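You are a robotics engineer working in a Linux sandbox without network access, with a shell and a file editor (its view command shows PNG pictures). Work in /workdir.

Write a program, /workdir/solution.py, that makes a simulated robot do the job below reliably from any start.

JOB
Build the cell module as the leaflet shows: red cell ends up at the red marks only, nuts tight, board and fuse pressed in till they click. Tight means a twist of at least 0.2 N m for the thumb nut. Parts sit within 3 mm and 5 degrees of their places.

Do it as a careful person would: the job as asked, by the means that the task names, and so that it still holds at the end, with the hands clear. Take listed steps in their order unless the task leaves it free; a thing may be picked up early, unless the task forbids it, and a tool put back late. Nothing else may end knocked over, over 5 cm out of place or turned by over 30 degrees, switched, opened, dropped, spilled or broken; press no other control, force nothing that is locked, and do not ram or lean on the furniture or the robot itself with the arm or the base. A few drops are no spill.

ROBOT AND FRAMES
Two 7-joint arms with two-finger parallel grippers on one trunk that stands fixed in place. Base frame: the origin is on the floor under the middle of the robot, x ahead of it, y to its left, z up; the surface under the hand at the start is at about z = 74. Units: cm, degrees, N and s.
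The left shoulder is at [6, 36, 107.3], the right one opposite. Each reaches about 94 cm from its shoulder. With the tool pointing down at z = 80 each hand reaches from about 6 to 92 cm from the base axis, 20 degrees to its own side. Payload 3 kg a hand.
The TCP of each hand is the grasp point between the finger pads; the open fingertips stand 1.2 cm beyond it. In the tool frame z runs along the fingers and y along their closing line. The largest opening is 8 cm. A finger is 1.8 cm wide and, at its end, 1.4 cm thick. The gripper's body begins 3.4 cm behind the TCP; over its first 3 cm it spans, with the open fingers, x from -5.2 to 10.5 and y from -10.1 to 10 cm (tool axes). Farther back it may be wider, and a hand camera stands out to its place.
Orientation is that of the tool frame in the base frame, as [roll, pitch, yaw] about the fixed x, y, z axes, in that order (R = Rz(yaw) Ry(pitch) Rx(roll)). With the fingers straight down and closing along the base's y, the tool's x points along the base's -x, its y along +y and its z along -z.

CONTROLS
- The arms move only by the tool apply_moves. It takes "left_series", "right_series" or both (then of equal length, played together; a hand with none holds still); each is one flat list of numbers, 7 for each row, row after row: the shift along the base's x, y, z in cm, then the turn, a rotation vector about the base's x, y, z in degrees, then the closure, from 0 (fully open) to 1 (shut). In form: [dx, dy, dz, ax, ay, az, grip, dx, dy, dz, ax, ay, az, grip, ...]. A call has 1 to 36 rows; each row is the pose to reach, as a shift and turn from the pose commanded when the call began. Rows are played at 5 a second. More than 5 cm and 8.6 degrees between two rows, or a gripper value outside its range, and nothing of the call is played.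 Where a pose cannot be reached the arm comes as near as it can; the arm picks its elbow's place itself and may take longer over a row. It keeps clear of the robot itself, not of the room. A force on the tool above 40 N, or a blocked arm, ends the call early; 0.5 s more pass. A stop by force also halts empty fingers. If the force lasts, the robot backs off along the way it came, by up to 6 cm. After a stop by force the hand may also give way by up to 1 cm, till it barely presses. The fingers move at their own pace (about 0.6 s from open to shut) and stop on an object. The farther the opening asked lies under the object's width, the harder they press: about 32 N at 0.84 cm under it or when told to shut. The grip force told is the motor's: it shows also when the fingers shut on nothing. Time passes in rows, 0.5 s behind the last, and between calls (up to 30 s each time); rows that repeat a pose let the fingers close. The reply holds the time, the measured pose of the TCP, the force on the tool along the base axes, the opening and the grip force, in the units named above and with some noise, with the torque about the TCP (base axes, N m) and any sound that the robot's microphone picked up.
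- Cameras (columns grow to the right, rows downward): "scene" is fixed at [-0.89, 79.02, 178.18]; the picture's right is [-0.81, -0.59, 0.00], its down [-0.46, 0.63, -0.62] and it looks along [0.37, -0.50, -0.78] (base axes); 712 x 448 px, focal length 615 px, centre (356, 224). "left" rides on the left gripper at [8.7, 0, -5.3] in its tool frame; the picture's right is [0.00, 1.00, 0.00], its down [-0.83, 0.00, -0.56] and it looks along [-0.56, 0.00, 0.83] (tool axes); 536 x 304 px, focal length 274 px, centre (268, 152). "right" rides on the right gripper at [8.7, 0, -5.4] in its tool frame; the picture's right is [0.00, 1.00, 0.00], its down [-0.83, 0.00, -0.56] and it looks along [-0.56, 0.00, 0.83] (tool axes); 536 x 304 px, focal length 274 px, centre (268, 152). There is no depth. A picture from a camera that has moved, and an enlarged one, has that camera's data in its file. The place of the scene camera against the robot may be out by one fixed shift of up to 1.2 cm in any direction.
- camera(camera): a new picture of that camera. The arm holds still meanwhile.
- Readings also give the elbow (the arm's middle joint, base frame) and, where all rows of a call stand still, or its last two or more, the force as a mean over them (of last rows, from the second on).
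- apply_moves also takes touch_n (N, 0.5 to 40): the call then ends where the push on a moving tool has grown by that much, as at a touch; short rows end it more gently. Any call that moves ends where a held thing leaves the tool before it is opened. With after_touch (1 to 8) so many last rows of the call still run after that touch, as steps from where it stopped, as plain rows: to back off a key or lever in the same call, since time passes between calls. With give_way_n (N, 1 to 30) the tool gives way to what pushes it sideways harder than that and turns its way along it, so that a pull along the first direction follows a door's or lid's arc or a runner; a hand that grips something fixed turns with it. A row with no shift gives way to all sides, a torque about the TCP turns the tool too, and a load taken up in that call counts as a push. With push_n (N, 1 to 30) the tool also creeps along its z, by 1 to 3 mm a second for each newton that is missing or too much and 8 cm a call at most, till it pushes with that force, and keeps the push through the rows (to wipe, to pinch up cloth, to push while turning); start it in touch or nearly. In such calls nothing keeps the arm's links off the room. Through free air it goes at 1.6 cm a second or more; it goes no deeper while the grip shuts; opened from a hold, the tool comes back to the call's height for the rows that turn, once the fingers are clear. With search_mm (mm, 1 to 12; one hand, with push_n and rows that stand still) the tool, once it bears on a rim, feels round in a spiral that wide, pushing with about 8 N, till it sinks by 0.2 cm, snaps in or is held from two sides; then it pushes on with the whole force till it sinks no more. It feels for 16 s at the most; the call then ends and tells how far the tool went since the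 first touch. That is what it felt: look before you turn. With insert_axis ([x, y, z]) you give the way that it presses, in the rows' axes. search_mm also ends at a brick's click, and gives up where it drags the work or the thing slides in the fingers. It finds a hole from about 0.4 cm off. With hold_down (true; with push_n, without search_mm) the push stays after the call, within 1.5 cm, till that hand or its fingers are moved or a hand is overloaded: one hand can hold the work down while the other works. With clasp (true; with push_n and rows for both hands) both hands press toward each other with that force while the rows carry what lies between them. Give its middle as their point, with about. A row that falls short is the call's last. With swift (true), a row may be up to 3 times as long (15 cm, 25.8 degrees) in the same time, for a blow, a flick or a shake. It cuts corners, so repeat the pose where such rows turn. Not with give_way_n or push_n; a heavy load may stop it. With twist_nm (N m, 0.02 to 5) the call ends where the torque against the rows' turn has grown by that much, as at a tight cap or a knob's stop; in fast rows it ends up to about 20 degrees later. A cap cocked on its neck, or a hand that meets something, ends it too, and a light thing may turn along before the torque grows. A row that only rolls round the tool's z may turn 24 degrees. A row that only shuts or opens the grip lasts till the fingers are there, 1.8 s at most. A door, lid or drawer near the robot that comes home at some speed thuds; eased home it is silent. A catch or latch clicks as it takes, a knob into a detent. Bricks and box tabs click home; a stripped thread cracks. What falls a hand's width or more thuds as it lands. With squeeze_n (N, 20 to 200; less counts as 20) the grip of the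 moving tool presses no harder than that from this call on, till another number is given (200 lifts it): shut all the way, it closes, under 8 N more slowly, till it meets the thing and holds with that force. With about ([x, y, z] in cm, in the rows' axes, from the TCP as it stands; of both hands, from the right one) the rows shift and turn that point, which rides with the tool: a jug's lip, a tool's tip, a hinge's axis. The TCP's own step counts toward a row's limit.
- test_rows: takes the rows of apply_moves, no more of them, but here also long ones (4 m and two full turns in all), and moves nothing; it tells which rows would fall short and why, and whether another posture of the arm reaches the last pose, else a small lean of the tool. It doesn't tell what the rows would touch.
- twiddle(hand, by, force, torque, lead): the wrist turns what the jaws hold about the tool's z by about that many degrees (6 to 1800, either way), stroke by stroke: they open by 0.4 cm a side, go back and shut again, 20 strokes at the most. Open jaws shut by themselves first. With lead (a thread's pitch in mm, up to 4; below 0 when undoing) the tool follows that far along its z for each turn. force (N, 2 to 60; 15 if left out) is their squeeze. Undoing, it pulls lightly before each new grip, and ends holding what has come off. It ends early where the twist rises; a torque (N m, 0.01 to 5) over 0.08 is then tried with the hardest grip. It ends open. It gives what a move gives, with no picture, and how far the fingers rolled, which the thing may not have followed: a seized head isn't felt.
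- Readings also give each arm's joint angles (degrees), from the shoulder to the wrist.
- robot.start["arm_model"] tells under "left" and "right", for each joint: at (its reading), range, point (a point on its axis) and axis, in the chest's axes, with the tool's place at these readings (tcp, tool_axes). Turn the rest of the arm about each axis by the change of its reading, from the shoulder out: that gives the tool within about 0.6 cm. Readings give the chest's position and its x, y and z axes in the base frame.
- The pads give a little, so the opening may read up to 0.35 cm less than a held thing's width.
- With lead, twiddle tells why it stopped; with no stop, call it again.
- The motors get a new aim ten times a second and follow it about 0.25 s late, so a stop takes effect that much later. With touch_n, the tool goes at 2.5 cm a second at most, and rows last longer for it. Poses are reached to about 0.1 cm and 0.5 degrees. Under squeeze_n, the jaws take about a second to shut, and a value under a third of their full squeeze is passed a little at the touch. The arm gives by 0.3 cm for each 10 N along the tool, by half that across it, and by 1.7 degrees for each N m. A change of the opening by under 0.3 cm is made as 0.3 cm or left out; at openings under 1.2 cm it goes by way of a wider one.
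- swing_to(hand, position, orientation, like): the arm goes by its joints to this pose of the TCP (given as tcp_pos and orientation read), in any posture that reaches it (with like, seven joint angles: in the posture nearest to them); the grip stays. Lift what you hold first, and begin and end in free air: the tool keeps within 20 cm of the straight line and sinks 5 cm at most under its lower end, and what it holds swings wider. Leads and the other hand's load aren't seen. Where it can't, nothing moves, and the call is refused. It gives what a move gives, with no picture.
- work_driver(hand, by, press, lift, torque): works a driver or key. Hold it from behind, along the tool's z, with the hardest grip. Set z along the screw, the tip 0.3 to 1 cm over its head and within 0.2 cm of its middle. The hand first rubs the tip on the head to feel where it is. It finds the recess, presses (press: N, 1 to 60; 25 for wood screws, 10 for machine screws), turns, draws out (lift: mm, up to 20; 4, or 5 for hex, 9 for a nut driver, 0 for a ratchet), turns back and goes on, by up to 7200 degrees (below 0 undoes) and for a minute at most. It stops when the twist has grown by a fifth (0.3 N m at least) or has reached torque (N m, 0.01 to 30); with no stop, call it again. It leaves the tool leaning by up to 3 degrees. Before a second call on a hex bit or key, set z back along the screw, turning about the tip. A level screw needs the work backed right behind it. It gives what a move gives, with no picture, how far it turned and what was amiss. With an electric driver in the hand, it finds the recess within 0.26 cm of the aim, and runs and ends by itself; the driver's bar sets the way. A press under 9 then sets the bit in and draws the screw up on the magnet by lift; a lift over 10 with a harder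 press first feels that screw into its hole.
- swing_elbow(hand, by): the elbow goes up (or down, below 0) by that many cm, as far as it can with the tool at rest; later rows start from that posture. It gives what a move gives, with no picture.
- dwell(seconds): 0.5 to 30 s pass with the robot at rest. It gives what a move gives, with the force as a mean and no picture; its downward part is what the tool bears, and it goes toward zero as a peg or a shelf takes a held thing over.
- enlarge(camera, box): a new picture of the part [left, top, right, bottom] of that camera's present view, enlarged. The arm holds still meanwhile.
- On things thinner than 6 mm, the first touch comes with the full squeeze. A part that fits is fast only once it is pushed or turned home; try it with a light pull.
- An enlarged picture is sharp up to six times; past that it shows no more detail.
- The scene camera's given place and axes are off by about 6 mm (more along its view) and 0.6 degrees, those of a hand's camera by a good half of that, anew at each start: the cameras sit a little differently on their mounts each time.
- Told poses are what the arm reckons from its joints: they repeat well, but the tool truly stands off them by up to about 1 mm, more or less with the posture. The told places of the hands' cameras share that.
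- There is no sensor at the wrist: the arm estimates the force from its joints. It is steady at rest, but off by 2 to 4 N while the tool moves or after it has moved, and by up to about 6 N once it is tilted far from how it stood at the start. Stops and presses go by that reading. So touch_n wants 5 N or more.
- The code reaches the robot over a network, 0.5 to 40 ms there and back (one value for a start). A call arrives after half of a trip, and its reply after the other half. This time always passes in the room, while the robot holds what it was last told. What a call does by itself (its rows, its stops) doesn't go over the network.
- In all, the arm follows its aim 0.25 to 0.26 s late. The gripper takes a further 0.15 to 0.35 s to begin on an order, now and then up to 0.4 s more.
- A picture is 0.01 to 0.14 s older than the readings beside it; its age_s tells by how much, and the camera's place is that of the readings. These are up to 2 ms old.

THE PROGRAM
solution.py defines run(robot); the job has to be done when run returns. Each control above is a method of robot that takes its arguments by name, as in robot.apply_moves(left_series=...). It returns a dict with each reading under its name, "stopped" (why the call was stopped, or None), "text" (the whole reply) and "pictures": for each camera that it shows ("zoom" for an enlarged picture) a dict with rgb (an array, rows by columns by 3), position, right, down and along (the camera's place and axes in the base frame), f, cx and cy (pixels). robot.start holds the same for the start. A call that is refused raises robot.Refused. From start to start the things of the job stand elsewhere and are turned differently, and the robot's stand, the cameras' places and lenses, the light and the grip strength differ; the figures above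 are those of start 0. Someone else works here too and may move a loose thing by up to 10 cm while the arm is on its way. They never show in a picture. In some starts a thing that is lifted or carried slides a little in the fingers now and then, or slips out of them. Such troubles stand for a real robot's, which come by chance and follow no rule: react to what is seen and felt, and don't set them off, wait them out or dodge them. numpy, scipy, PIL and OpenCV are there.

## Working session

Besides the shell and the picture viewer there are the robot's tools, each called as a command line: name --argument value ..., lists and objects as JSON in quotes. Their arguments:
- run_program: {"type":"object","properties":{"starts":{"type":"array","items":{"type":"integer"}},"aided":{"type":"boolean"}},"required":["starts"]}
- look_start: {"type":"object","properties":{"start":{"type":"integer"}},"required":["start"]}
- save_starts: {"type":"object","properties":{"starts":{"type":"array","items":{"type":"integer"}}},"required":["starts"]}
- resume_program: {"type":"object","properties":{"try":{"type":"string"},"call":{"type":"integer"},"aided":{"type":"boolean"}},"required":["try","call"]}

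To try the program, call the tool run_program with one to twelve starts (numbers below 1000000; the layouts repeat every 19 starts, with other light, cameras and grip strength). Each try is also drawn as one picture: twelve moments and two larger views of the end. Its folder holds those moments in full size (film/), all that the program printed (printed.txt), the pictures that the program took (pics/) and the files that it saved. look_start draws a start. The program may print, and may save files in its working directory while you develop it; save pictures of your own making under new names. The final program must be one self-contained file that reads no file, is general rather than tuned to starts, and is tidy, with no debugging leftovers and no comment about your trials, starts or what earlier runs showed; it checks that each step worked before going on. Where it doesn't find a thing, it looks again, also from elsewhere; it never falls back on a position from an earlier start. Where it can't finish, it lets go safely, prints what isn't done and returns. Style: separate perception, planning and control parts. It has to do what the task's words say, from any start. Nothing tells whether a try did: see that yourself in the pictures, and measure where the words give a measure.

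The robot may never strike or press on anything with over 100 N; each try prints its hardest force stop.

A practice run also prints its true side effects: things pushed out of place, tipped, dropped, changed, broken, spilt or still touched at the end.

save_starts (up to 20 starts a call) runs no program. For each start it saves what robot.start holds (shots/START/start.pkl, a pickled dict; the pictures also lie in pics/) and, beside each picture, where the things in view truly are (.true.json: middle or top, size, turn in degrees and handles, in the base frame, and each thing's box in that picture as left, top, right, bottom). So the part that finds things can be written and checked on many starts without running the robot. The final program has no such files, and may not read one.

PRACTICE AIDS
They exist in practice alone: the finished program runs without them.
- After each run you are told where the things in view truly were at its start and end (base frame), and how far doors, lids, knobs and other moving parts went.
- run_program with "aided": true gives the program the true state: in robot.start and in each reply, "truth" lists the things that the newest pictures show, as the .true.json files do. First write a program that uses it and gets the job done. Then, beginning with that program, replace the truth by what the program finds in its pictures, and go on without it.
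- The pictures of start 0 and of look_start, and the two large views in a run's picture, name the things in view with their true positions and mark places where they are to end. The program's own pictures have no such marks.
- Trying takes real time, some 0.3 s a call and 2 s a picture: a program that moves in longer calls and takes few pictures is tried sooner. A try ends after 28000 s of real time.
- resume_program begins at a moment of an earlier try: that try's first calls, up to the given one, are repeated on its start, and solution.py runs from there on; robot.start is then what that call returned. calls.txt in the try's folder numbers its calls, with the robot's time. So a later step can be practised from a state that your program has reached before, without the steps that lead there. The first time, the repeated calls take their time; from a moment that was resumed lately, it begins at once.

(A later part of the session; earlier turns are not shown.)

```bash
cd /workdir; cat src/00_head.py src/20_vision.py
```

```text
"""Builds the battery cell module that the leaflet shows.

The file has five parts: geometry, part models, perception, planning and control, and the job.
Lengths are in cm, angles in degrees and forces in N. A pose is a 4 x 4 matrix in the base frame.
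"""
import functools
import itertools
from collections import namedtuple

import cv2
import numpy as np
from scipy.linalg import block_diag
from scipy.ndimage import gaussian_filter, maximum_filter
from scipy.spatial import cKDTree
from scipy.spatial.transform import Rotation

# ======================================================================================
# Geometry
# ======================================================================================

TABLE_Z = 74.0
UP = np.array([0.0, 0.0, 1.0])


def shift(x=0.0, y=0.0, z=0.0):
    pose = np.eye(4)
    pose[:3, 3] = x, y, z
    return pose


def turn(x=0.0, y=0.0, z=0.0):
    """The pose of a rotation vector."""
    pose = np.eye(4)
    pose[:3, :3] = Rotation.from_rotvec([x, y, z], degrees=True).as_matrix()
    return pose


def flat_pose(x, y, yaw, z=TABLE_Z):
    return shift(x, y, z) @ turn(z=yaw)


def inverse(pose):
    result = np.eye(4)
    result[:3, :3] = pose[:3, :3].T
    result[:3, 3] = -pose[:3, :3].T @ pose[:3, 3]
    return result


def apply(pose, points):
    return np.asarray(points, float) @ pose[:3, :3].T + pose[:3, 3]


def rotation_between(start, end):
    """The rotation vector, in base axes, that takes one pose's axes to another's."""
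    return Rotation.from_matrix(end[:3, :3] @ start[:3, :3].T).as_rotvec(degrees=True)


def aligning(start, end):
    """The least turn that takes one direction to another."""
    axis = np.cross(unit(start), unit(end))
    return turn(*unit(axis) * np.degrees(np.arctan2(length(axis), unit(start) @ unit(end))))


def heading(vector):
    return float(np.degrees(np.arctan2(vector[1], vector[0])))


def yaw_of(pose):
    return heading(pose[:3, 0])


def tilt_of(pose):
    return float(np.degrees(np.arccos(np.clip(pose[2, 2], -1, 1))))


def wrap(angle):
    return (angle + 180.0) % 360.0 - 180.0


def length(vector):
    return float(np.linalg.norm(vector))


def unit(vectors):
    return np.asarray(vectors) / np.maximum(np.linalg.norm(vectors, axis=-1, keepdims=True), 1e-9)


def raised(pose, height):
    return shift(z=height) @ pose


def tool_pose(point, yaw=0.0, lean=0.0):
    """A pose of the TCP. At yaw 0 the hand camera is on the robot's side of the fingers;
    a positive lean lifts the camera, so that it looks down more steeply."""
    return shift(*point) @ turn(z=yaw) @ turn(y=lean) @ turn(y=180)


# ======================================================================================
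# Perception: pictures and model fitting
# ======================================================================================

def colour_space(rgb):
    """Log colours as (damped brightness, red-green, yellow-blue): shadows change little in it."""
    mix = np.array([[0.35, 0.35, 0.35], [0.707, -0.707, 0.0], [0.408, 0.408, -0.816]], np.float32)
    return np.log(np.asarray(rgb, np.float32) + 14.0) @ mix.T


def shaded(paint, upward):
    """The colour of paints, given by index, on faces whose normals point that far upward."""
    return colour_space(PAINT_RGB[paint] * (0.55 + 0.45 * np.clip(upward, 0, 1))[..., None])


def nudged(pose, step):
    """The pose moved by a shift (cm) and a turn (degrees) in its own axes."""
    return pose @ shift(*step[:3]) @ turn(*step[3:])


def offset_from(origin, pose):
    relative = inverse(origin) @ pose
    return np.append(relative[:3, 3], rotation_between(np.eye(4), relative))


class Body:
    """A shape at a pose."""

    def __init__(self, shape, pose):
        self.shape, self.pose = shape, pose

    @property
    def position(self):
        return self.pose[:3, 3]


def outline(body):
    """The corners of the box round a body."""
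    return apply(body.pose, body.shape.bounds)


def separation(first, second, most=1.0):
    """The gap between two bodies, up to most; negative where they overlap."""
    if length(first.position - second.position) > first.shape.radius + second.shape.radius + most:
        return most
    return min(one.shape.clearance(apply(inverse(one.pose) @ other.pose, other.shape.wire), most)
               for one, other in ((first, second), (second, first)))


def doubt(pose, spreads, pivot=None):
    """Spreads along and about the outer axes as a covariance of steps in the pose's own axes."""
    effect = np.eye(6)
    if pivot is not None:
        effect[:3, 3:] = np.radians(np.cross(np.eye(3), pose[:3, 3] - pivot)).T
    effect = np.kron(np.eye(2), pose[:3, :3].T) @ effect
    return effect @ np.diag(np.square(spreads)) @ effect.T


class Lost(Exception):
    """Something is not where it was last seen."""


class Mount:
    """How a hand camera truly sits, as a pose relative to its told place."""

    def __init__(self):
        self.pose = np.eye(4)


def told_pose(data):
    """Where a picture's camera is said to be; it looks along its z."""
    pose = shift(*data["position"])
    pose[:3, :3] = Rotation.from_matrix(np.column_stack([data["right"], data["down"], data["along"]])).as_matrix()
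    return pose


class Picture:
    """A hand camera's picture, with the bodies that ride on the hand at that moment."""

    def __init__(self, data, mount, riders=()):
        self.rgb, self.mount, self.riders = np.asarray(data["rgb"]), mount, list(riders)
        self.focal, self.centre = float(data["f"]), np.array([data["cx"], data["cy"]], float)
        self.size = np.array(self.rgb.shape[1::-1])
        self.told = told_pose(data)
        self.colours = colour_space(self.rgb)
        self._blurred = {}

    @property
    def pose(self):
        return self.told @ self.mount.pose

    def project(self, points):
        local = apply(inverse(self.pose), points)
        return self.centre + self.focal * local[..., :2] / np.maximum(local[..., 2:], 1e-3)

    def rays(self, pixels):
        flat = (np.asarray(pixels, float) - self.centre) / self.focal
        return unit(np.concatenate([flat, np.ones_like(flat[..., :1])], -1)) @ self.pose[:3, :3].T

    def on_level(self, pixels, z):
        """Where the pixels' rays meet the level plane at height z."""
        origin, rays = self.pose[:3, 3], self.rays(pixels)
        return origin + rays * (z - origin[2]) / np.minimum(rays[..., 2:], -1e-3)

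    def shows(self, pixels, margin=0.0):
        return ((pixels > margin) & (pixels < self.size - margin)).all(-1)

    def sample(self, pixels, blur):
        blur = round(blur * 2) / 2
        if blur not in self._blurred:
            self._blurred[blur] = cv2.GaussianBlur(self.colours, (0, 0), blur)
        grid = (pixels - 0.5).astype(np.float32)
        return cv2.remap(self._blurred[blur], grid[..., 0], grid[..., 1], cv2.INTER_LINEAR,
                         borderMode=cv2.BORDER_REPLICATE)

    def trace(self, pixels, bodies):
        """What the model shows at the pixels: depth, paint and the upward part of the normal."""
        origin, rays = self.pose[:3, 3], self.rays(pixels)
        depth = (TABLE_Z - origin[2]) / np.minimum(rays[:, 2], -1e-3)
        paint, upward = np.full(len(rays), PAINT_INDEX["table"]), np.ones(len(rays))
        for body in [*bodies, *self.riders]:
            back = inverse(body.pose)
            its_depth, its_paint, normal = body.shape.cast(apply(back, origin), rays @ back[:3, :3].T)
            nearer = its_depth < depth
            depth[nearer], paint[nearer] = its_depth[nearer], its_paint[nearer]
            upward[nearer] = normal[nearer] @ body.pose[2, :3]
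        return depth, paint, upward


class Edges:
    """The edge points of a body that a picture should show, with the colour step across each."""

    MOST = 700

    def __init__(self, picture, body, others):
        self.picture, self.body = picture, body
        shape = body.shape
        eye = apply(inverse(body.pose), picture.pose[:3, 3])
        sight = eye - shape.points
        front_a, front_b = (sight * shape.face_a).sum(1) > 0, (sight * shape.face_b).sum(1) > 0
        chosen = np.nonzero(np.where(shape.upright, front_a != front_b, front_a | front_b))[0]
        chosen = chosen[picture.shows(picture.project(apply(body.pose, shape.points[chosen])), 4)]
        self.index = chosen[::len(chosen) // (2 * self.MOST) + 1]
        pixels, normals = self.locate()
        bodies = [body] + [other for other in others if other is not body]
        depth, paint, upward = picture.trace(np.vstack([pixels - 1.2 * normals, pixels + 1.2 * normals]), bodies)
        before, after = np.split(shaded(paint, upward), 2)
        own_depth = np.linalg.norm(sight[self.index], axis=1)
        slack = 0.1 + 5 * own_depth / picture.focal + 0.6 * shape.upright[self.index]
        nearest = np.minimum(*np.split(depth, 2))
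        touches = np.minimum(*np.split(np.abs(depth - np.tile(own_depth, 2)), 2)) < slack
        step = after - before
        step[np.logical_or(*np.split(paint == PAINT_INDEX["fins"], 2)), 0] = 0.0  # bare metal may be of any brightness
        vague, unknown = (np.logical_or(*np.split(flags, 2)) for flags in (VAGUE[paint], paint == PAINT_INDEX["unknown"]))
        known = ~vague | (~unknown & (np.linalg.norm(step[:, 1:], axis=1) > 0.35))
        usable = known & touches & (nearest > own_depth - slack) & (np.linalg.norm(step, axis=1) > 0.25)
        same_paint = np.equal(*np.split(paint, 2))
        self.index, self.step = self.index[usable], step[usable]
        self.trust = np.where(same_paint, 0.3, 1.0)[usable]

    def locate(self):
        shape, pose = self.body.shape, self.body.pose
        points = shape.points[self.index]
        pixels = self.picture.project(apply(pose, points))
        along = unit(self.picture.project(apply(pose, points + 0.01 * shape.tangents[self.index])) - pixels)
        return pixels, along[:, ::-1] * [1, -1]

    def match(self, reach):
        """Looks across each edge point, up to reach pixels either way, for its colour step."""
        pixels, self.normals = self.locate()
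        self.found, self.targets = np.zeros(len(pixels), bool), pixels
        if not len(pixels):
            return
        stride = max(0.5, reach / 16)
        offsets = np.arange(-np.ceil(reach / stride) - 2, np.ceil(reach / stride) + 3) * stride
        blur = max(1.0, stride)
        profile = self.picture.sample(pixels[:, None] + offsets[:, None] * self.normals[:, None], blur)
        slope = (profile[:, 2:] - profile[:, :-2]) * (2.5 * blur / (2 * stride))
        response = np.einsum("nkc,nc->nk", slope, unit(self.step))
        response *= np.clip(response / (np.linalg.norm(slope, axis=2) + 1e-6), 0, 1)
        left, middle, right = response[:, :-2], response[:, 1:-1], response[:, 2:]
        offsets = offsets[2:-2]
        enough = np.minimum(0.12 * np.linalg.norm(self.step, axis=1, keepdims=True), 0.1) + 0.02
        peaks = (middle >= left) & (middle > right) & (middle > enough)
        best = np.where(peaks, np.sqrt(np.abs(middle)) * np.exp(-0.5 * (offsets / reach) ** 2), 0).argmax(1)
        pick = np.arange(len(best)), best
        bend = np.minimum(left[pick] - 2 * middle[pick] + right[pick], -1e-9)
        distance = offsets[best] + stride * np.clip(0.5 * (left[pick] - right[pick]) / bend, -1, 1)
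        self.found, self.targets = peaks[pick], pixels + distance[:, None] * self.normals

    def errors(self):
        """The pixel errors of the matched points, and their slopes by a step of the body and of the camera."""
        points = self.body.shape.points[self.index]
        relative = inverse(self.picture.pose) @ self.body.pose
        seen = apply(relative, points)
        flat = seen[:, :2] / seen[:, 2:]
        error = ((self.targets - self.picture.centre - self.picture.focal * flat) * self.normals).sum(1)
        pull = np.column_stack([self.normals, -(self.normals * flat).sum(1)]) * self.picture.focal / seen[:, 2:]
        own_pull = pull @ relative[:3, :3]
        by_body = np.hstack([own_pull, np.radians(np.cross(points, own_pull))])
        return error, by_body, -np.hstack([pull, np.radians(np.cross(seen, pull))])

    def support(self, pixels=1.5):
        """Weight of the edge points that the picture confirms, and of all that it should show."""
        self.match(2 * pixels)
        good = self.found & (np.abs(self.errors()[0]) < pixels)
        return self.trust[good].sum(), self.trust.sum()


def fit(pictures, spreads, others=(), reach=0.6, rounds=6, gauges=()):
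    """Moves bodies and camera mounts until the models' edges lie on those in the pictures.

    spreads maps each thing that may move to the doubt about its present pose (three shifts, three
    turns, in its own axes); reach is how far off it may be at first. gauges are further pictures,
    each with a body whose pose is known. Returns the share of the expected edges that the pictures confirm.
    """
    things = list(spreads)
    bodies = [thing for thing in things if isinstance(thing, Body)]
    priors = [thing.pose for thing in things]
    stiffness = block_diag(*(np.linalg.inv(spread if np.ndim(spread) == 2 else np.diag(np.square(spread)))
                             for spread in spreads.values()))
    for number in range(rounds):
        if number % 2 == 0:
            sets = [Edges(picture, body, [*bodies, *others]) for picture in pictures for body in bodies]
            sets += [Edges(picture, body, ()) for picture, body in gauges]
        scales = []
        for edges in sets:
            widest = max(3.0, reach * edges.picture.focal / length(edges.body.position - edges.picture.pose[:3, 3]))
            scales.append(widest * (3.0 / widest) ** min(1.0, number / max(1, rounds - 2)))
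            edges.match(scales[-1])
        for softness in (0.6, 0.35, 0.2):
            matrix = stiffness.copy()
            vector = -stiffness @ np.concatenate([offset_from(p, t.pose) for p, t in zip(priors, things)])
            for edges, scale in zip(sets, scales):
                error, by_body, by_camera = edges.errors()
                slopes = np.zeros((len(error), 6 * len(things)))
                for thing in (edges.body, edges.picture.mount):
                    if thing in spreads:
                        slopes[:, 6 * things.index(thing):][:, :6] = by_body if thing is edges.body else by_camera
                weight = edges.found * edges.trust / (1 + (error / (softness * scale)) ** 2) ** 2 / (0.5 * scale) ** 2
                matrix += slopes.T @ (slopes * weight[:, None])
                vector += slopes.T @ (weight * error)
            for thing, step in zip(things, np.linalg.solve(matrix, vector).reshape(-1, 6)):
                thing.pose = nudged(thing.pose, step)
    return agreement(pictures, bodies, others)


def agreement(pictures, bodies, others=(), tolerance=0.06):
    """The share of the bodies' expected edges that the pictures show within the tolerance."""
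    confirmed, expected = 0.0, 0.0
    for picture, body in itertools.product(pictures, bodies):
        pixels = max(1.2, tolerance * picture.focal / length(body.position - picture.pose[:3, 3]))
        good, total = Edges(picture, body, [*bodies, *others]).support(pixels)
        confirmed, expected = confirmed + good, expected + total
    return confirmed / max(expected, 15.0)
```

```bash
cd /workdir; cat src/12_parts.py src/40_scene.py; cat dev/build.sh dev/h_common.py dev/h2.py
```

```text
PITCH, ROW_Y, POCKET_FLOOR, POCKET_RIM = 2.48, 1.955, 0.6, 2.0
STUD_X, BAR_Z, STUD_TOP, THREAD_PITCH = 10.22, 8.52, 10.8, 0.1
CELL_LENGTH, CELL_RADIUS, CELL_FOOT = 7.0, 1.04, 0.73
STRIP_HEIGHT, STRIP_WIDTH = 1.38, 2.78
BAR_HEIGHT, BAR_WIDTH, BOARD_X, PAD_TOP, HOLDER_X, HOLDER_TOP = 0.9, 4.82, -2.03, 1.13, 5.59, 2.1
NUT_HEIGHT, NUT_RADIUS, BOARD_HEIGHT, BOARD_WIDTH = 1.4, 1.27, 1.3, 3.4
FUSE_WIDTH, FUSE_HEIGHT, FUSE_THICKNESS, BLADE_LENGTH = 2.9, 2.0, 0.9, 1.1
TRAY_FLOOR, STAND_TOP = 0.4, 1.56

Pocket = namedtuple("Pocket", "x y red_up")
POCKETS = [Pocket((place - 3) * PITCH, y, place % 2 == 0)
           for y, count in ((-ROW_Y, 7), (ROW_Y, 6)) for place in range(count)]


def base_prisms():
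    """x runs toward the end with the yellow key, and the key is on the short row's side."""
    prisms = [*blunt(box(-11.6, 11.6, -4.58, 4.58, 0.0, POCKET_FLOOR, "plate", corner=1.0)),
              box(6.48, 8.52, 0.94, 2.98, POCKET_FLOOR, 2.04, "yellow", corner=0.12)]
    inner, outer = 1.14, 1.36
    for x, y, red_up in POCKETS:
        prisms += [disc(x, y, 0.65, CELL_FOOT - FILM, CELL_FOOT, "plate"),
                   disc(x, np.sign(y) * 3.95, 0.5, 0.68, 0.68 + FILM, "red" if red_up else "black"),
                   box(x + inner, x + outer, y - inner, y + inner, POCKET_FLOOR, POCKET_RIM, "wall")]
        prisms += blunt(disc(x, y, 1.03, 0.68, 0.68 + FILM, "red" if red_up else "wall"))
    for y, last in ((-ROW_Y, 3 * PITCH), (ROW_Y, 2 * PITCH)):
        first = -3 * PITCH
        prisms += [box(first - outer, last + outer, y - outer, y - inner, POCKET_FLOOR, POCKET_RIM, "wall"),
                   box(first - outer, last + outer, y + inner, y + outer, POCKET_FLOOR, POCKET_RIM, "wall"),
                   box(first - outer, first - inner, y - inner, y + inner, POCKET_FLOOR, POCKET_RIM, "wall")]
    for x in (-STUD_X, STUD_X):
        prisms += [disc(x, 0, 0.53, POCKET_FLOOR, BAR_Z, "steel"), disc(x, 0, 0.32, BAR_Z, STUD_TOP, "steel")]
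    return prisms


def cell_prisms():
    """The origin is the cell's middle, and z points to its red end."""
    return [disc(0, 0, CELL_RADIUS, -3.49, 2.34, "green"), disc(0, 0, CELL_RADIUS, 2.34, 3.5, "red"),
            disc(0, 0, 0.79, -3.49 - FILM, -3.49, "silver"), *blunt(disc(0, 0, 0.5, 3.5, 3.5 + FILM, "silver"))]


def strip_prisms(half, first_link, paint):
    prisms = [box(-half, half, -STRIP_WIDTH / 2, STRIP_WIDTH / 2, 0.0, STRIP_HEIGHT - 0.04, paint, corner=0.1)]
    for x in first_link + 2 * PITCH * np.arange(3):
        prisms.append(box(x - 1.78, x + 1.78, -0.52, 0.52, STRIP_HEIGHT - 0.04, STRIP_HEIGHT, "silver", corner=0.51))
    return prisms


def long_strip_prisms():
    """x points away from the end with the copper square."""
    square = box(-8.3, -6.6, -0.85, 0.85, STRIP_HEIGHT - 0.04, STRIP_HEIGHT, "copper")
    return strip_prisms(8.8, -1.5 * PITCH, "orange") + blunt(square)


def bar_prisms():
    """x points to the end with the fuse holder."""
    top = BAR_HEIGHT
    prisms = [box(-11.35, 11.35, -BAR_WIDTH / 2, BAR_WIDTH / 2, 0.0, top, "white", corner=0.8),
              box(-5.94, -4.97, -1.39, 1.39, top, PAD_TOP, "black"), box(0.9, 1.87, -1.39, 1.39, top, PAD_TOP, "black"),
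              box(-4.97, -3.89, -1.15, 1.15, top, top + FILM, "yellow"),
              box(HOLDER_X - 0.67, HOLDER_X + 0.67, -1.78, 1.78, top, HOLDER_TOP, "black", corner=0.15),
              box(HOLDER_X - 0.16, HOLDER_X + 0.16, -1.35, 1.35, HOLDER_TOP, HOLDER_TOP + FILM, "hole")]
    prisms += [disc(x, 0, 0.35, top, top + FILM, "hole") for x in (-STUD_X, STUD_X)]
    for along, across in itertools.product((-1, 1), repeat=2):
        for (x0, x1), (y0, y1) in (((4.26, 4.56), (0.8, 2.05)), ((3.2, 4.26), (1.75, 2.05))):
            prisms += blunt(box(*sorted(BOARD_X + along * np.array([x0, x1])), *sorted([across * y0, across * y1]),
                                top, 1.74, "white"))
    return prisms


def board_prisms():
    """x points away from the yellow connector."""
    half = BOARD_WIDTH / 2
    return [box(-4.19, 4.19, -half, half, 0.0, 0.19, "pcb"), box(-2.58, 4.19, -half, half, 0.19, BOARD_HEIGHT, "fins"),
            box(-4.01, -2.89, -1.39, 1.39, 0.19, 1.07, "yellow", corner=0.08)]


def fuse_prisms():
    """The origin is where the blades leave the body; they point along -z."""
    return [box(-1.44, 1.44, -0.43, 0.43, 0.03, FUSE_HEIGHT - 0.03, "red", corner=0.1),
            box(0.46, 1.24, -0.04, 0.04, -BLADE_LENGTH, 0.03, "silver"),
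            box(-1.24, -0.46, -0.04, 0.04, -BLADE_LENGTH, 0.03, "silver")]


def stand_prisms():
    """The slot for the fuse runs along x."""
    return [box(-2.49, 2.49, -1.97, 1.97, 0.0, 0.35, "black"),
            box(-1.97, 1.97, 0.21, 0.88, 0.35, STAND_TOP, "black"), box(-1.97, 1.97, -0.88, -0.21, 0.35, STAND_TOP, "black")]


def nut_prisms():
    return [disc(0, 0, NUT_RADIUS, 0.46, NUT_HEIGHT, "brass"), disc(0, 0, 0.33, NUT_HEIGHT, NUT_HEIGHT + FILM, "hole"),
            *blunt(disc(0, 0, 0.7, 0.0, 0.46, "brass"))]


def tray_prisms():
    prisms = [box(-9.74, 9.74, -8.23, 8.23, 0.0, TRAY_FLOOR, "tray", corner=0.6)]
    for x, y in itertools.product(np.arange(-7.5, 8, 5), np.arange(-6, 7, 4)):
        prisms += [box(x + a, x + b, y + c, y + d, TRAY_FLOOR, 1.5, "rim") for a, b, c, d in
                   ((-1.45, 1.45, -1.45, -1.15), (-1.45, 1.45, 1.15, 1.45), (-1.45, -1.15, -1.15, 1.15), (1.15, 1.45, -1.15, 1.15))]
    return prisms


def leaflet_prisms():
    """The origin is the middle of its foot. It leans back toward x, and the space under it counts as filled."""
    return [box(0.0, 0.3, -21.1, 21.1, 0.15, 31.5, "paper", pose=turn(y=29.5)),
            Prism(np.array([(0.3, 0.0), (16.0, 0.0), (16.0, 27.4)]), -21.0, 21.0, "unknown", turn(x=90))]


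class Kind:
    """A sort of thing: its shape, how many there are, and the turns in which it can rest.

    symmetry is the smallest turn about its own z that leaves it the same; 0 stands for any turn.
    """

    def __init__(self, name, prisms, count=1, symmetry=360, rests=(np.eye(4),), spacing=0.2):
        self.name, self.count, self.symmetry = name, count, symmetry
        self.shape = Shape(prisms, spacing)
        self.rests = [raised(rest, -apply(rest, self.shape.wire)[:, 2].min()) for rest in rests]


LEAFLET = Kind("leaflet", leaflet_prisms(), spacing=0.5)
BASE = Kind("base", base_prisms(), spacing=0.25)
TRAY = Kind("tray", tray_prisms(), symmetry=180, spacing=0.4)
BAR = Kind("clamp bar", bar_prisms())
LONG_STRIP = Kind("long strip", long_strip_prisms())
SHORT_STRIP = Kind("short strip", strip_prisms(7.55, -2 * PITCH, "blue"), symmetry=180)
CELL = Kind("cell", cell_prisms(), count=len(POCKETS), symmetry=0, rests=[np.eye(4), turn(x=180), turn(y=90)])
BOARD = Kind("board", board_prisms(), spacing=0.15)
STAND = Kind("fuse stand", stand_prisms(), symmetry=180, spacing=0.12)
FUSE = Kind("fuse", fuse_prisms(), symmetry=180, rests=[turn(x=90)], spacing=0.1)
NUT = Kind("nut", nut_prisms(), count=2, symmetry=0, spacing=0.12)
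PARTS = (BAR, LONG_STRIP, SHORT_STRIP, CELL, BOARD, FUSE, NUT)


def finger_prisms(opening, margin=0.0):
    """The two fingers in the tool frame: each a pad, and a root that flares outward behind it."""
    tip, thick, half = 1.2 + margin, 1.4 + margin, 0.9 + margin
    pad = np.array([(0.0, tip), (0.0, -0.5), (thick, -0.5), (thick, tip)])
    root = np.array([(0.0, -0.5), (0.0, -3.4), (thick + 1.2, -3.4), (thick + 1.2, -2.2), (thick, -0.5)])
    return [Prism(outline, -half, half, "unknown", turn(z=side) @ shift(x=opening / 2 - margin / 2) @ turn(x=90))
            for side in (90, -90) for outline in (pad, root)]


def pad_prisms():
    """The black pads of the wide open fingers and their white backs, as the hand's own camera sees them."""
    root = np.array([(4.96, -0.39), (5.86, -3.4), (6.6, -3.4), (6.6, -2.2), (5.4, -0.39)])
    prisms = []
    for side in (1, -1):
        inner, pad, back = (box(-1.08, 0.88, *sorted((side * y0, side * y1)), -0.39, 1.03, paint)
                            for y0, y1, paint in ((3.9, 4.4, "black"), (4.4, 4.96, "black"), (4.96, 5.4, "white")))
        prisms += [pad, *blunt(inner, back, Prism(root, -0.9, 0.88, "white", turn(z=90 * side) @ turn(x=90)))]
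    return prisms


def hand_prisms(opening, margin):
    """The fingers, and with a margin the palm, its box, the camera on its stalk and the wrist."""
    blocks = [(-2.2, 2.2, 10.1, -8.0, -3.4, 1.2), (-3.2, 3.2, 9.6, -10.5, -6.4, 2.5), (-5.2, -2.2, 1.8, -10.0, -4.55, 0.0),
              (2.2, 7.5, 1.2, -8.5, -5.8, 0.0), (-6.0, 6.0, 6.0, -28.0, -10.5, 5.0)]
    camera = np.array([(9.55, -4.7), (7.5, -6.0), (7.5, -7.8), (10.5, -7.8), (10.5, -6.2)]) + margin * np.array([0.5, 1.0])
    return finger_prisms(opening) + [Prism(camera, -2.2 - margin, 2.2 + margin, "unknown", turn(x=90))] + [
        box(x0 - margin, x1 + margin, -half - margin, half + margin, low - margin, high + margin, "unknown", corner)
        for x0, x1, half, low, high, corner in blocks]

OVER_SEATS = Shape([box(-11.3, 11.3, -3.3, 3.3, 1.5, 14.0, "unknown")])


class Scene:
    """What is known of the table and the things on it."""

    def __init__(self):
        self.low = self.high = None
        self.room, self.loose, self.mounted = [], [], {}
        self.leaflet = self.base = self.tray = self.stand = None

    def set_table(self, low, high):
        """Keeps the hands off the wall behind the table and off whatever stands beside it."""
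        self.low, self.high = low, high
        zones = [box(high[0] + 0.5, high[0] + 20, low[1] - 20, high[1] + 20, 0, 60, "unknown"),
                 box(low[0], high[0], low[1] - 25, low[1] - 3.4, 0, 12, "unknown"),
                 box(low[0], high[0], high[1] + 3.4, high[1] + 25, 0, 8, "unknown")]
        self.room = [Body(Shape([zone]), shift(z=TABLE_Z)) for zone in zones]

    def things(self, *without):
        fixed = [self.leaflet, self.base, self.tray, self.stand]
        return [thing for thing in [*fixed, *self.mounted, *self.loose] if thing and thing not in without]

    def mount(self, thing, seat):
        thing.pose, thing.seat = seat.pose(self), seat
        self.mounted[thing] = inverse(self.base.pose) @ thing.pose

    def empty(self, seats):
        return [seat for seat in seats if not any(thing.seat is seat for thing in self.mounted)]

    def unmount(self, thing):
        del self.mounted[thing]
        thing.seat = None
        self.loose.append(thing)

    def in_the_way(self):
        """The loose things that reach into the room over the seats."""
        room = Body(OVER_SEATS, self.base.pose)
        return [thing for thing in self.loose if separation(thing, room) < 0]

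    def note_places(self):
        """Keeps the mounted parts where they were measured on the base; the pockets tell that best for the cells."""
        self.mounted = {thing: thing.seat.relative if thing.kind is CELL else inverse(self.base.pose) @ thing.pose
                        for thing in self.mounted}
        self.keep_together(self.base)

    def keep_together(self, leader):
        """Moves the whole module along with one of its parts."""
        self.base.pose = leader.pose @ inverse(self.mounted.get(leader, np.eye(4)))
        for thing, relative in self.mounted.items():
            thing.pose = self.base.pose @ relative

    def mounted_of(self, kind):
        return [thing for thing in self.mounted if thing.kind is kind]

    def floor(self, pose):
        """The height over the table of what a thing would stand on there."""
        on_tray = self.tray and (np.abs(apply(inverse(self.tray.pose), pose[:3, 3])[:2]) < TRAY.shape.high[:2]).all()
        return TRAY_FLOOR if on_tray else 0.0

    def module_kind(self, vague=()):
        """The base with all that is mounted on it, as one kind. The edges of the vague kinds are left out."""
        prisms = [prism._replace(pose=relative @ prism.pose, sharp=prism.sharp and thing.kind not in vague)
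                  for thing, relative in self.mounted.items() for prism in thing.shape.prisms]
        return Kind("module", BASE.shape.prisms + prisms, spacing=0.25) if prisms else BASE

    def read_frame(self, pictures):
        """Finds the table, the leaflet and the module. Gives the search, to go on with."""
        finder = Finder(pictures)
        self.set_table(*finder.find_table())
        self.leaflet, module = (next(iter(finder.find(kind, 1)), None) for kind in (LEAFLET, self.module_kind()))
        if not self.leaflet or not module:
            raise Lost("the base" if self.leaflet else "the leaflet")
        self.base = Thing(BASE, module.pose)
        self.keep_together(self.base)
        return finder

    def read(self, pictures, held=()):
        """Finds everything anew that is neither mounted nor held."""
        finder = self.read_frame(pictures)
        self.tray = next(iter(finder.find(TRAY, 1)), None)
        before, self.loose = self.loose, []
        for kind in (BAR, LONG_STRIP, SHORT_STRIP, CELL, BOARD, STAND, FUSE, NUT):
            guesses = [self.stand.pose @ shift(z=STAND_TOP)] if kind is FUSE and self.stand else []
            guesses += [thing.pose for thing in before if thing.kind is kind and not thing.astray]
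            found = finder.find(kind, self.missing(kind, held), self.floor, guesses) if self.missing(kind, held) else []
            if kind is STAND:
                self.stand = next(iter(found), None)
            else:
                self.loose += found
        print("   shares", np.array([agreement(pictures, [thing], self.things()) for thing in self.loose]))  #D
        doubtful = [thing for thing in self.loose if agreement(pictures, [thing], self.things()) < 0.55]
        self.loose = [thing for thing in self.loose if thing not in doubtful]
        finder = self.finder(pictures)
        for kind in PARTS:
            for _ in range(self.missing(kind, held)):
                thing = finder.find_astray(kind, [thing for thing in doubtful if thing.kind is kind and thing not in self.loose])
                self.loose += [thing] if thing else []

    def missing(self, kind, held):
        return kind.count - sum(thing.kind is kind for thing in [*self.mounted, *self.loose, *held])

    def finder(self, pictures, *without):
        """A search in which the known things are already drawn."""
        finder = Finder(pictures)
        finder.narrow(self.low, self.high)
        for thing in self.things(*without):
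            finder.add(thing, screen=thing is self.leaflet)
        return finder

    def strange_area(self, picture):
        """The largest patch of table, in square cm, that shows something where the scene has nothing."""
        canvas = Canvas(picture, stride=2)
        table_depth = canvas.depth.copy()
        for thing in self.things():
            canvas.draw(thing)
        spots = picture.on_level(canvas.pixels, TABLE_Z)[..., :2]
        bare = (canvas.depth == table_depth) & ((spots > self.low + 1) & (spots < self.high - 1)).all(-1) & (table_depth < 40)
        bare = cv2.erode(np.uint8(bare), np.ones((7, 7), np.uint8))
        strange = cv2.morphologyEx(bare * (canvas.explained < 0.04), cv2.MORPH_OPEN, np.ones((3, 3), np.uint8))
        count, labels = cv2.connectedComponents(strange)
        areas = np.square(table_depth * canvas.stride / picture.focal)
        return max((areas[labels == label].sum() for label in range(1, count)), default=0.0)
#!/bin/bash
# build.sh [harness [upto [state.pkl]]]: solution.py = src/*.py (+ dev harness); without harness the #D lines are stripped
cd /workdir
if [ -n "$1" ]; then cat src/*.py dev/h_common.py dev/$1.py > solution.py; echo "UPTO=${2:-99}" >> solution.py
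  if [ -n "$3" ]; then python3 -c "import sys,zlib,base64;print('STATE=',base64.b64encode(zlib.compress(open(sys.argv[1],'rb').read())))" $3 >> solution.py; fi
else cat src/*.py | grep -v '#D$' > solution.py; fi
python3 dev/lint.py; wc -l solution.py


# ---- dev harness
import pickle, time, traceback, base64, zlib
np.set_printoptions(precision=2, suppress=True, linewidth=200)
import builtins
_log = open('log.txt', 'a', buffering=1) if __name__ != 'solution_check' else None
def print(*a, **k): builtins.print(*a, **k, file=_log)
_jl = open('joints.txt', 'a', buffering=1) if __name__ != 'solution_check' else None
_fit, _count = fit, [0]
_nm = lambda b: getattr(getattr(b, 'kind', None), 'name', None)
_K = {k.name: k for k in list(globals().values()) if isinstance(k, Kind)}
def _pic(p):
    return dict(rgb=p.rgb, f=p.focal, cx=p.centre[0], cy=p.centre[1], position=p.told[:3, 3], right=p.told[:3, 0], down=p.told[:3, 1], along=p.told[:3, 2], mount=p.mount.pose, tool=p.riders[0].pose, open=-2 * p.riders[0].shape.low[1] - 5.4, riders=[(_nm(b), b.pose) for b in p.riders[1:]])
def fit(pictures, spreads, others=(), reach=0.6, rounds=6, **k):
    before = {t: t.pose for t in spreads}
    share = _fit(pictures, spreads, others, reach, rounds, **k)
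    if 0 < len(pictures) <= 3 and rounds > 6 or k:
        _count[0] += 1
        bodies = [t for t in spreads if isinstance(t, Body)]
        print('  [%d]' % _count[0], end='')
        pickle.dump(dict(pics=[_pic(p) for p in pictures],
                         free=[(_nm(b).replace('module', 'base'), before[b], b.pose, spreads[b]) for b in bodies], others=[(_nm(b), b.pose) for b in others if b not in bodies and _nm(b)], reach=reach), open('fit%03d.pkl' % _count[0], 'wb'))
    return share
class Counted:
    def __init__(self, robot, state=None):
        self._r, self.n, self.Refused = robot, 0, robot.Refused
        self.start = dict(robot.start)
        if state:
            self.start.update(state['start']); self.n = state['n']
    def __getattr__(self, name):
        def f(**k):
            self.n += 1
            r = getattr(self._r, name)(**k)
            self.last = r
            for sd in ('left', 'right'):
                if sd + '_elbow' in r and (k.get('hand') == sd or sd + '_series' in k) and name != 'test_rows': _jl.write('%d %s %s %s %s %s %s\n' % (self.n, name, sd, r[sd + '_joint angles'], r[sd + '_elbow'], r[sd + '_tcp_pos'], r[sd + '_orientation']))
            if name == 'test_rows' and 'fall short' in r['text']: print('   call', self.n, 'test:', r['text'][:260])
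            if r.get('stopped') or r.get('heard'): print('   call', self.n, name, 'STOP', (r.get('stopped') or '').replace('the force on the tool changed by as much as was asked; the commanded pose now lies on the row\'s line, as far along as the tool got', 'touch'), '| sound', r.get('heard'))
            return r
        return f
def save_state(job, robot, done):
    S = job.scene; T = lambda t: t and (t.kind.name, t.pose)
    p0 = robot.start['pictures']
    st = dict(measured=1, n=robot.n, done=done, low=S.low, high=S.high, fixed=[T(t) for t in (S.leaflet, S.base, S.tray, S.stand)], loose=[T(t) for t in S.loose], mounted=[T(t) for t in S.mounted], seats=[t.seat.name for t in S.mounted], fast=[t.fast for t in S.mounted], order=[t.name for t in job.seats],
              arms=[dict(mount=a.mount.pose, parked=a.parked, asked=a.asked, load=T(a.load), hold=a.hold, grip=a.grip and tuple(a.grip)) for a in job.arms],
              start=dict(arm_model=robot.start['arm_model'], pictures={k: dict(f=p0[k]['f'], position=[0,0,0], right=[1,0,0], down=[0,1,0], along=[0,0,1], rgb=np.zeros(p0[k]['rgb'].shape[:2] + (0,))) for k in ('left', 'right')}))
    pickle.dump(st, open('state%04d.pkl' % robot.n, 'wb'))
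def begin(robot):
    st = pickle.loads(zlib.decompress(base64.b64decode(STATE))) if 'STATE' in globals() else None
    robot = Counted(robot, st); job = Job(robot); S = job.scene
    if not st:
        return robot, job, 0
    T = lambda t: t and Thing(_K[t[0]], t[1])
    S.set_table(st['low'], st['high']); S.leaflet, S.base, S.tray, S.stand = map(T, st['fixed']); S.loose = list(map(T, st['loose']))
    N = {t.name: t for t in assembly_order(S.base, job.arms[0].reach.shoulder)}; job.seats = [N[n] for n in st['order']]
    for t, n in zip(st['mounted'], st['seats']):
        x = T(t); S.mount(x, N[n]); x.fast = st.get('fast', [False] * 30)[st['seats'].index(n)]
        if st.get('measured'): x.pose = t[1]; S.mounted[x] = inverse(S.base.pose) @ t[1]
    for a, d in zip(job.arms, st['arms']):
        a.read(robot.start)
        a.mount.pose, a.parked, a.asked, a.load, a.hold, a.grip = d['mount'], d['parked'], d['asked'], T(d['load']), d['hold'], d['grip'] and Grip(*d['grip'])
    return robot, job, st['done']
def run(robot):
    t0=time.time();robot,job,done=begin(robot);adv,rec,fas=job.advance,job.recover,job.fasten
    class Done(Exception): pass
    def head(seat,tag):
        save_state(job,robot,0)
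        k=[s.name for s in job.seats].index(seat.name)
        if k>=UPTO: raise Done
        print('==',k,tag,seat.name,'call',robot.n,'real %.0f'%(time.time()-t0))
    def advance(seat,**kw): head(seat,'');adv(seat,**kw)
    def fasten(seat): head(seat,'fasten');fas(seat)
    def recover(n):
        save_state(job,robot,-1);print('== recover',n,'call',robot.n);recs.append(n)
        if len(recs)>globals().get('MOSTREC',14): raise Done
        rec(n);print('   loose',[(t.kind.name,*np.round(t.position,1).tolist(),round(tilt_of(t.pose))) for t in job.scene.loose])
    recs=[];job.advance,job.recover,job.fasten=advance,recover,fasten
    if done<0: job.recover(1)
    if 'PRE' in globals(): PRE(job)
    try: job.build();save_state(job,robot,0);job.leave()
    except Done: pass
    builtins.print('END call',robot.n,'real %.0f'%(time.time()-t0),'recoveries',len(recs),[s.name for s in job.work_left()][:1])
```

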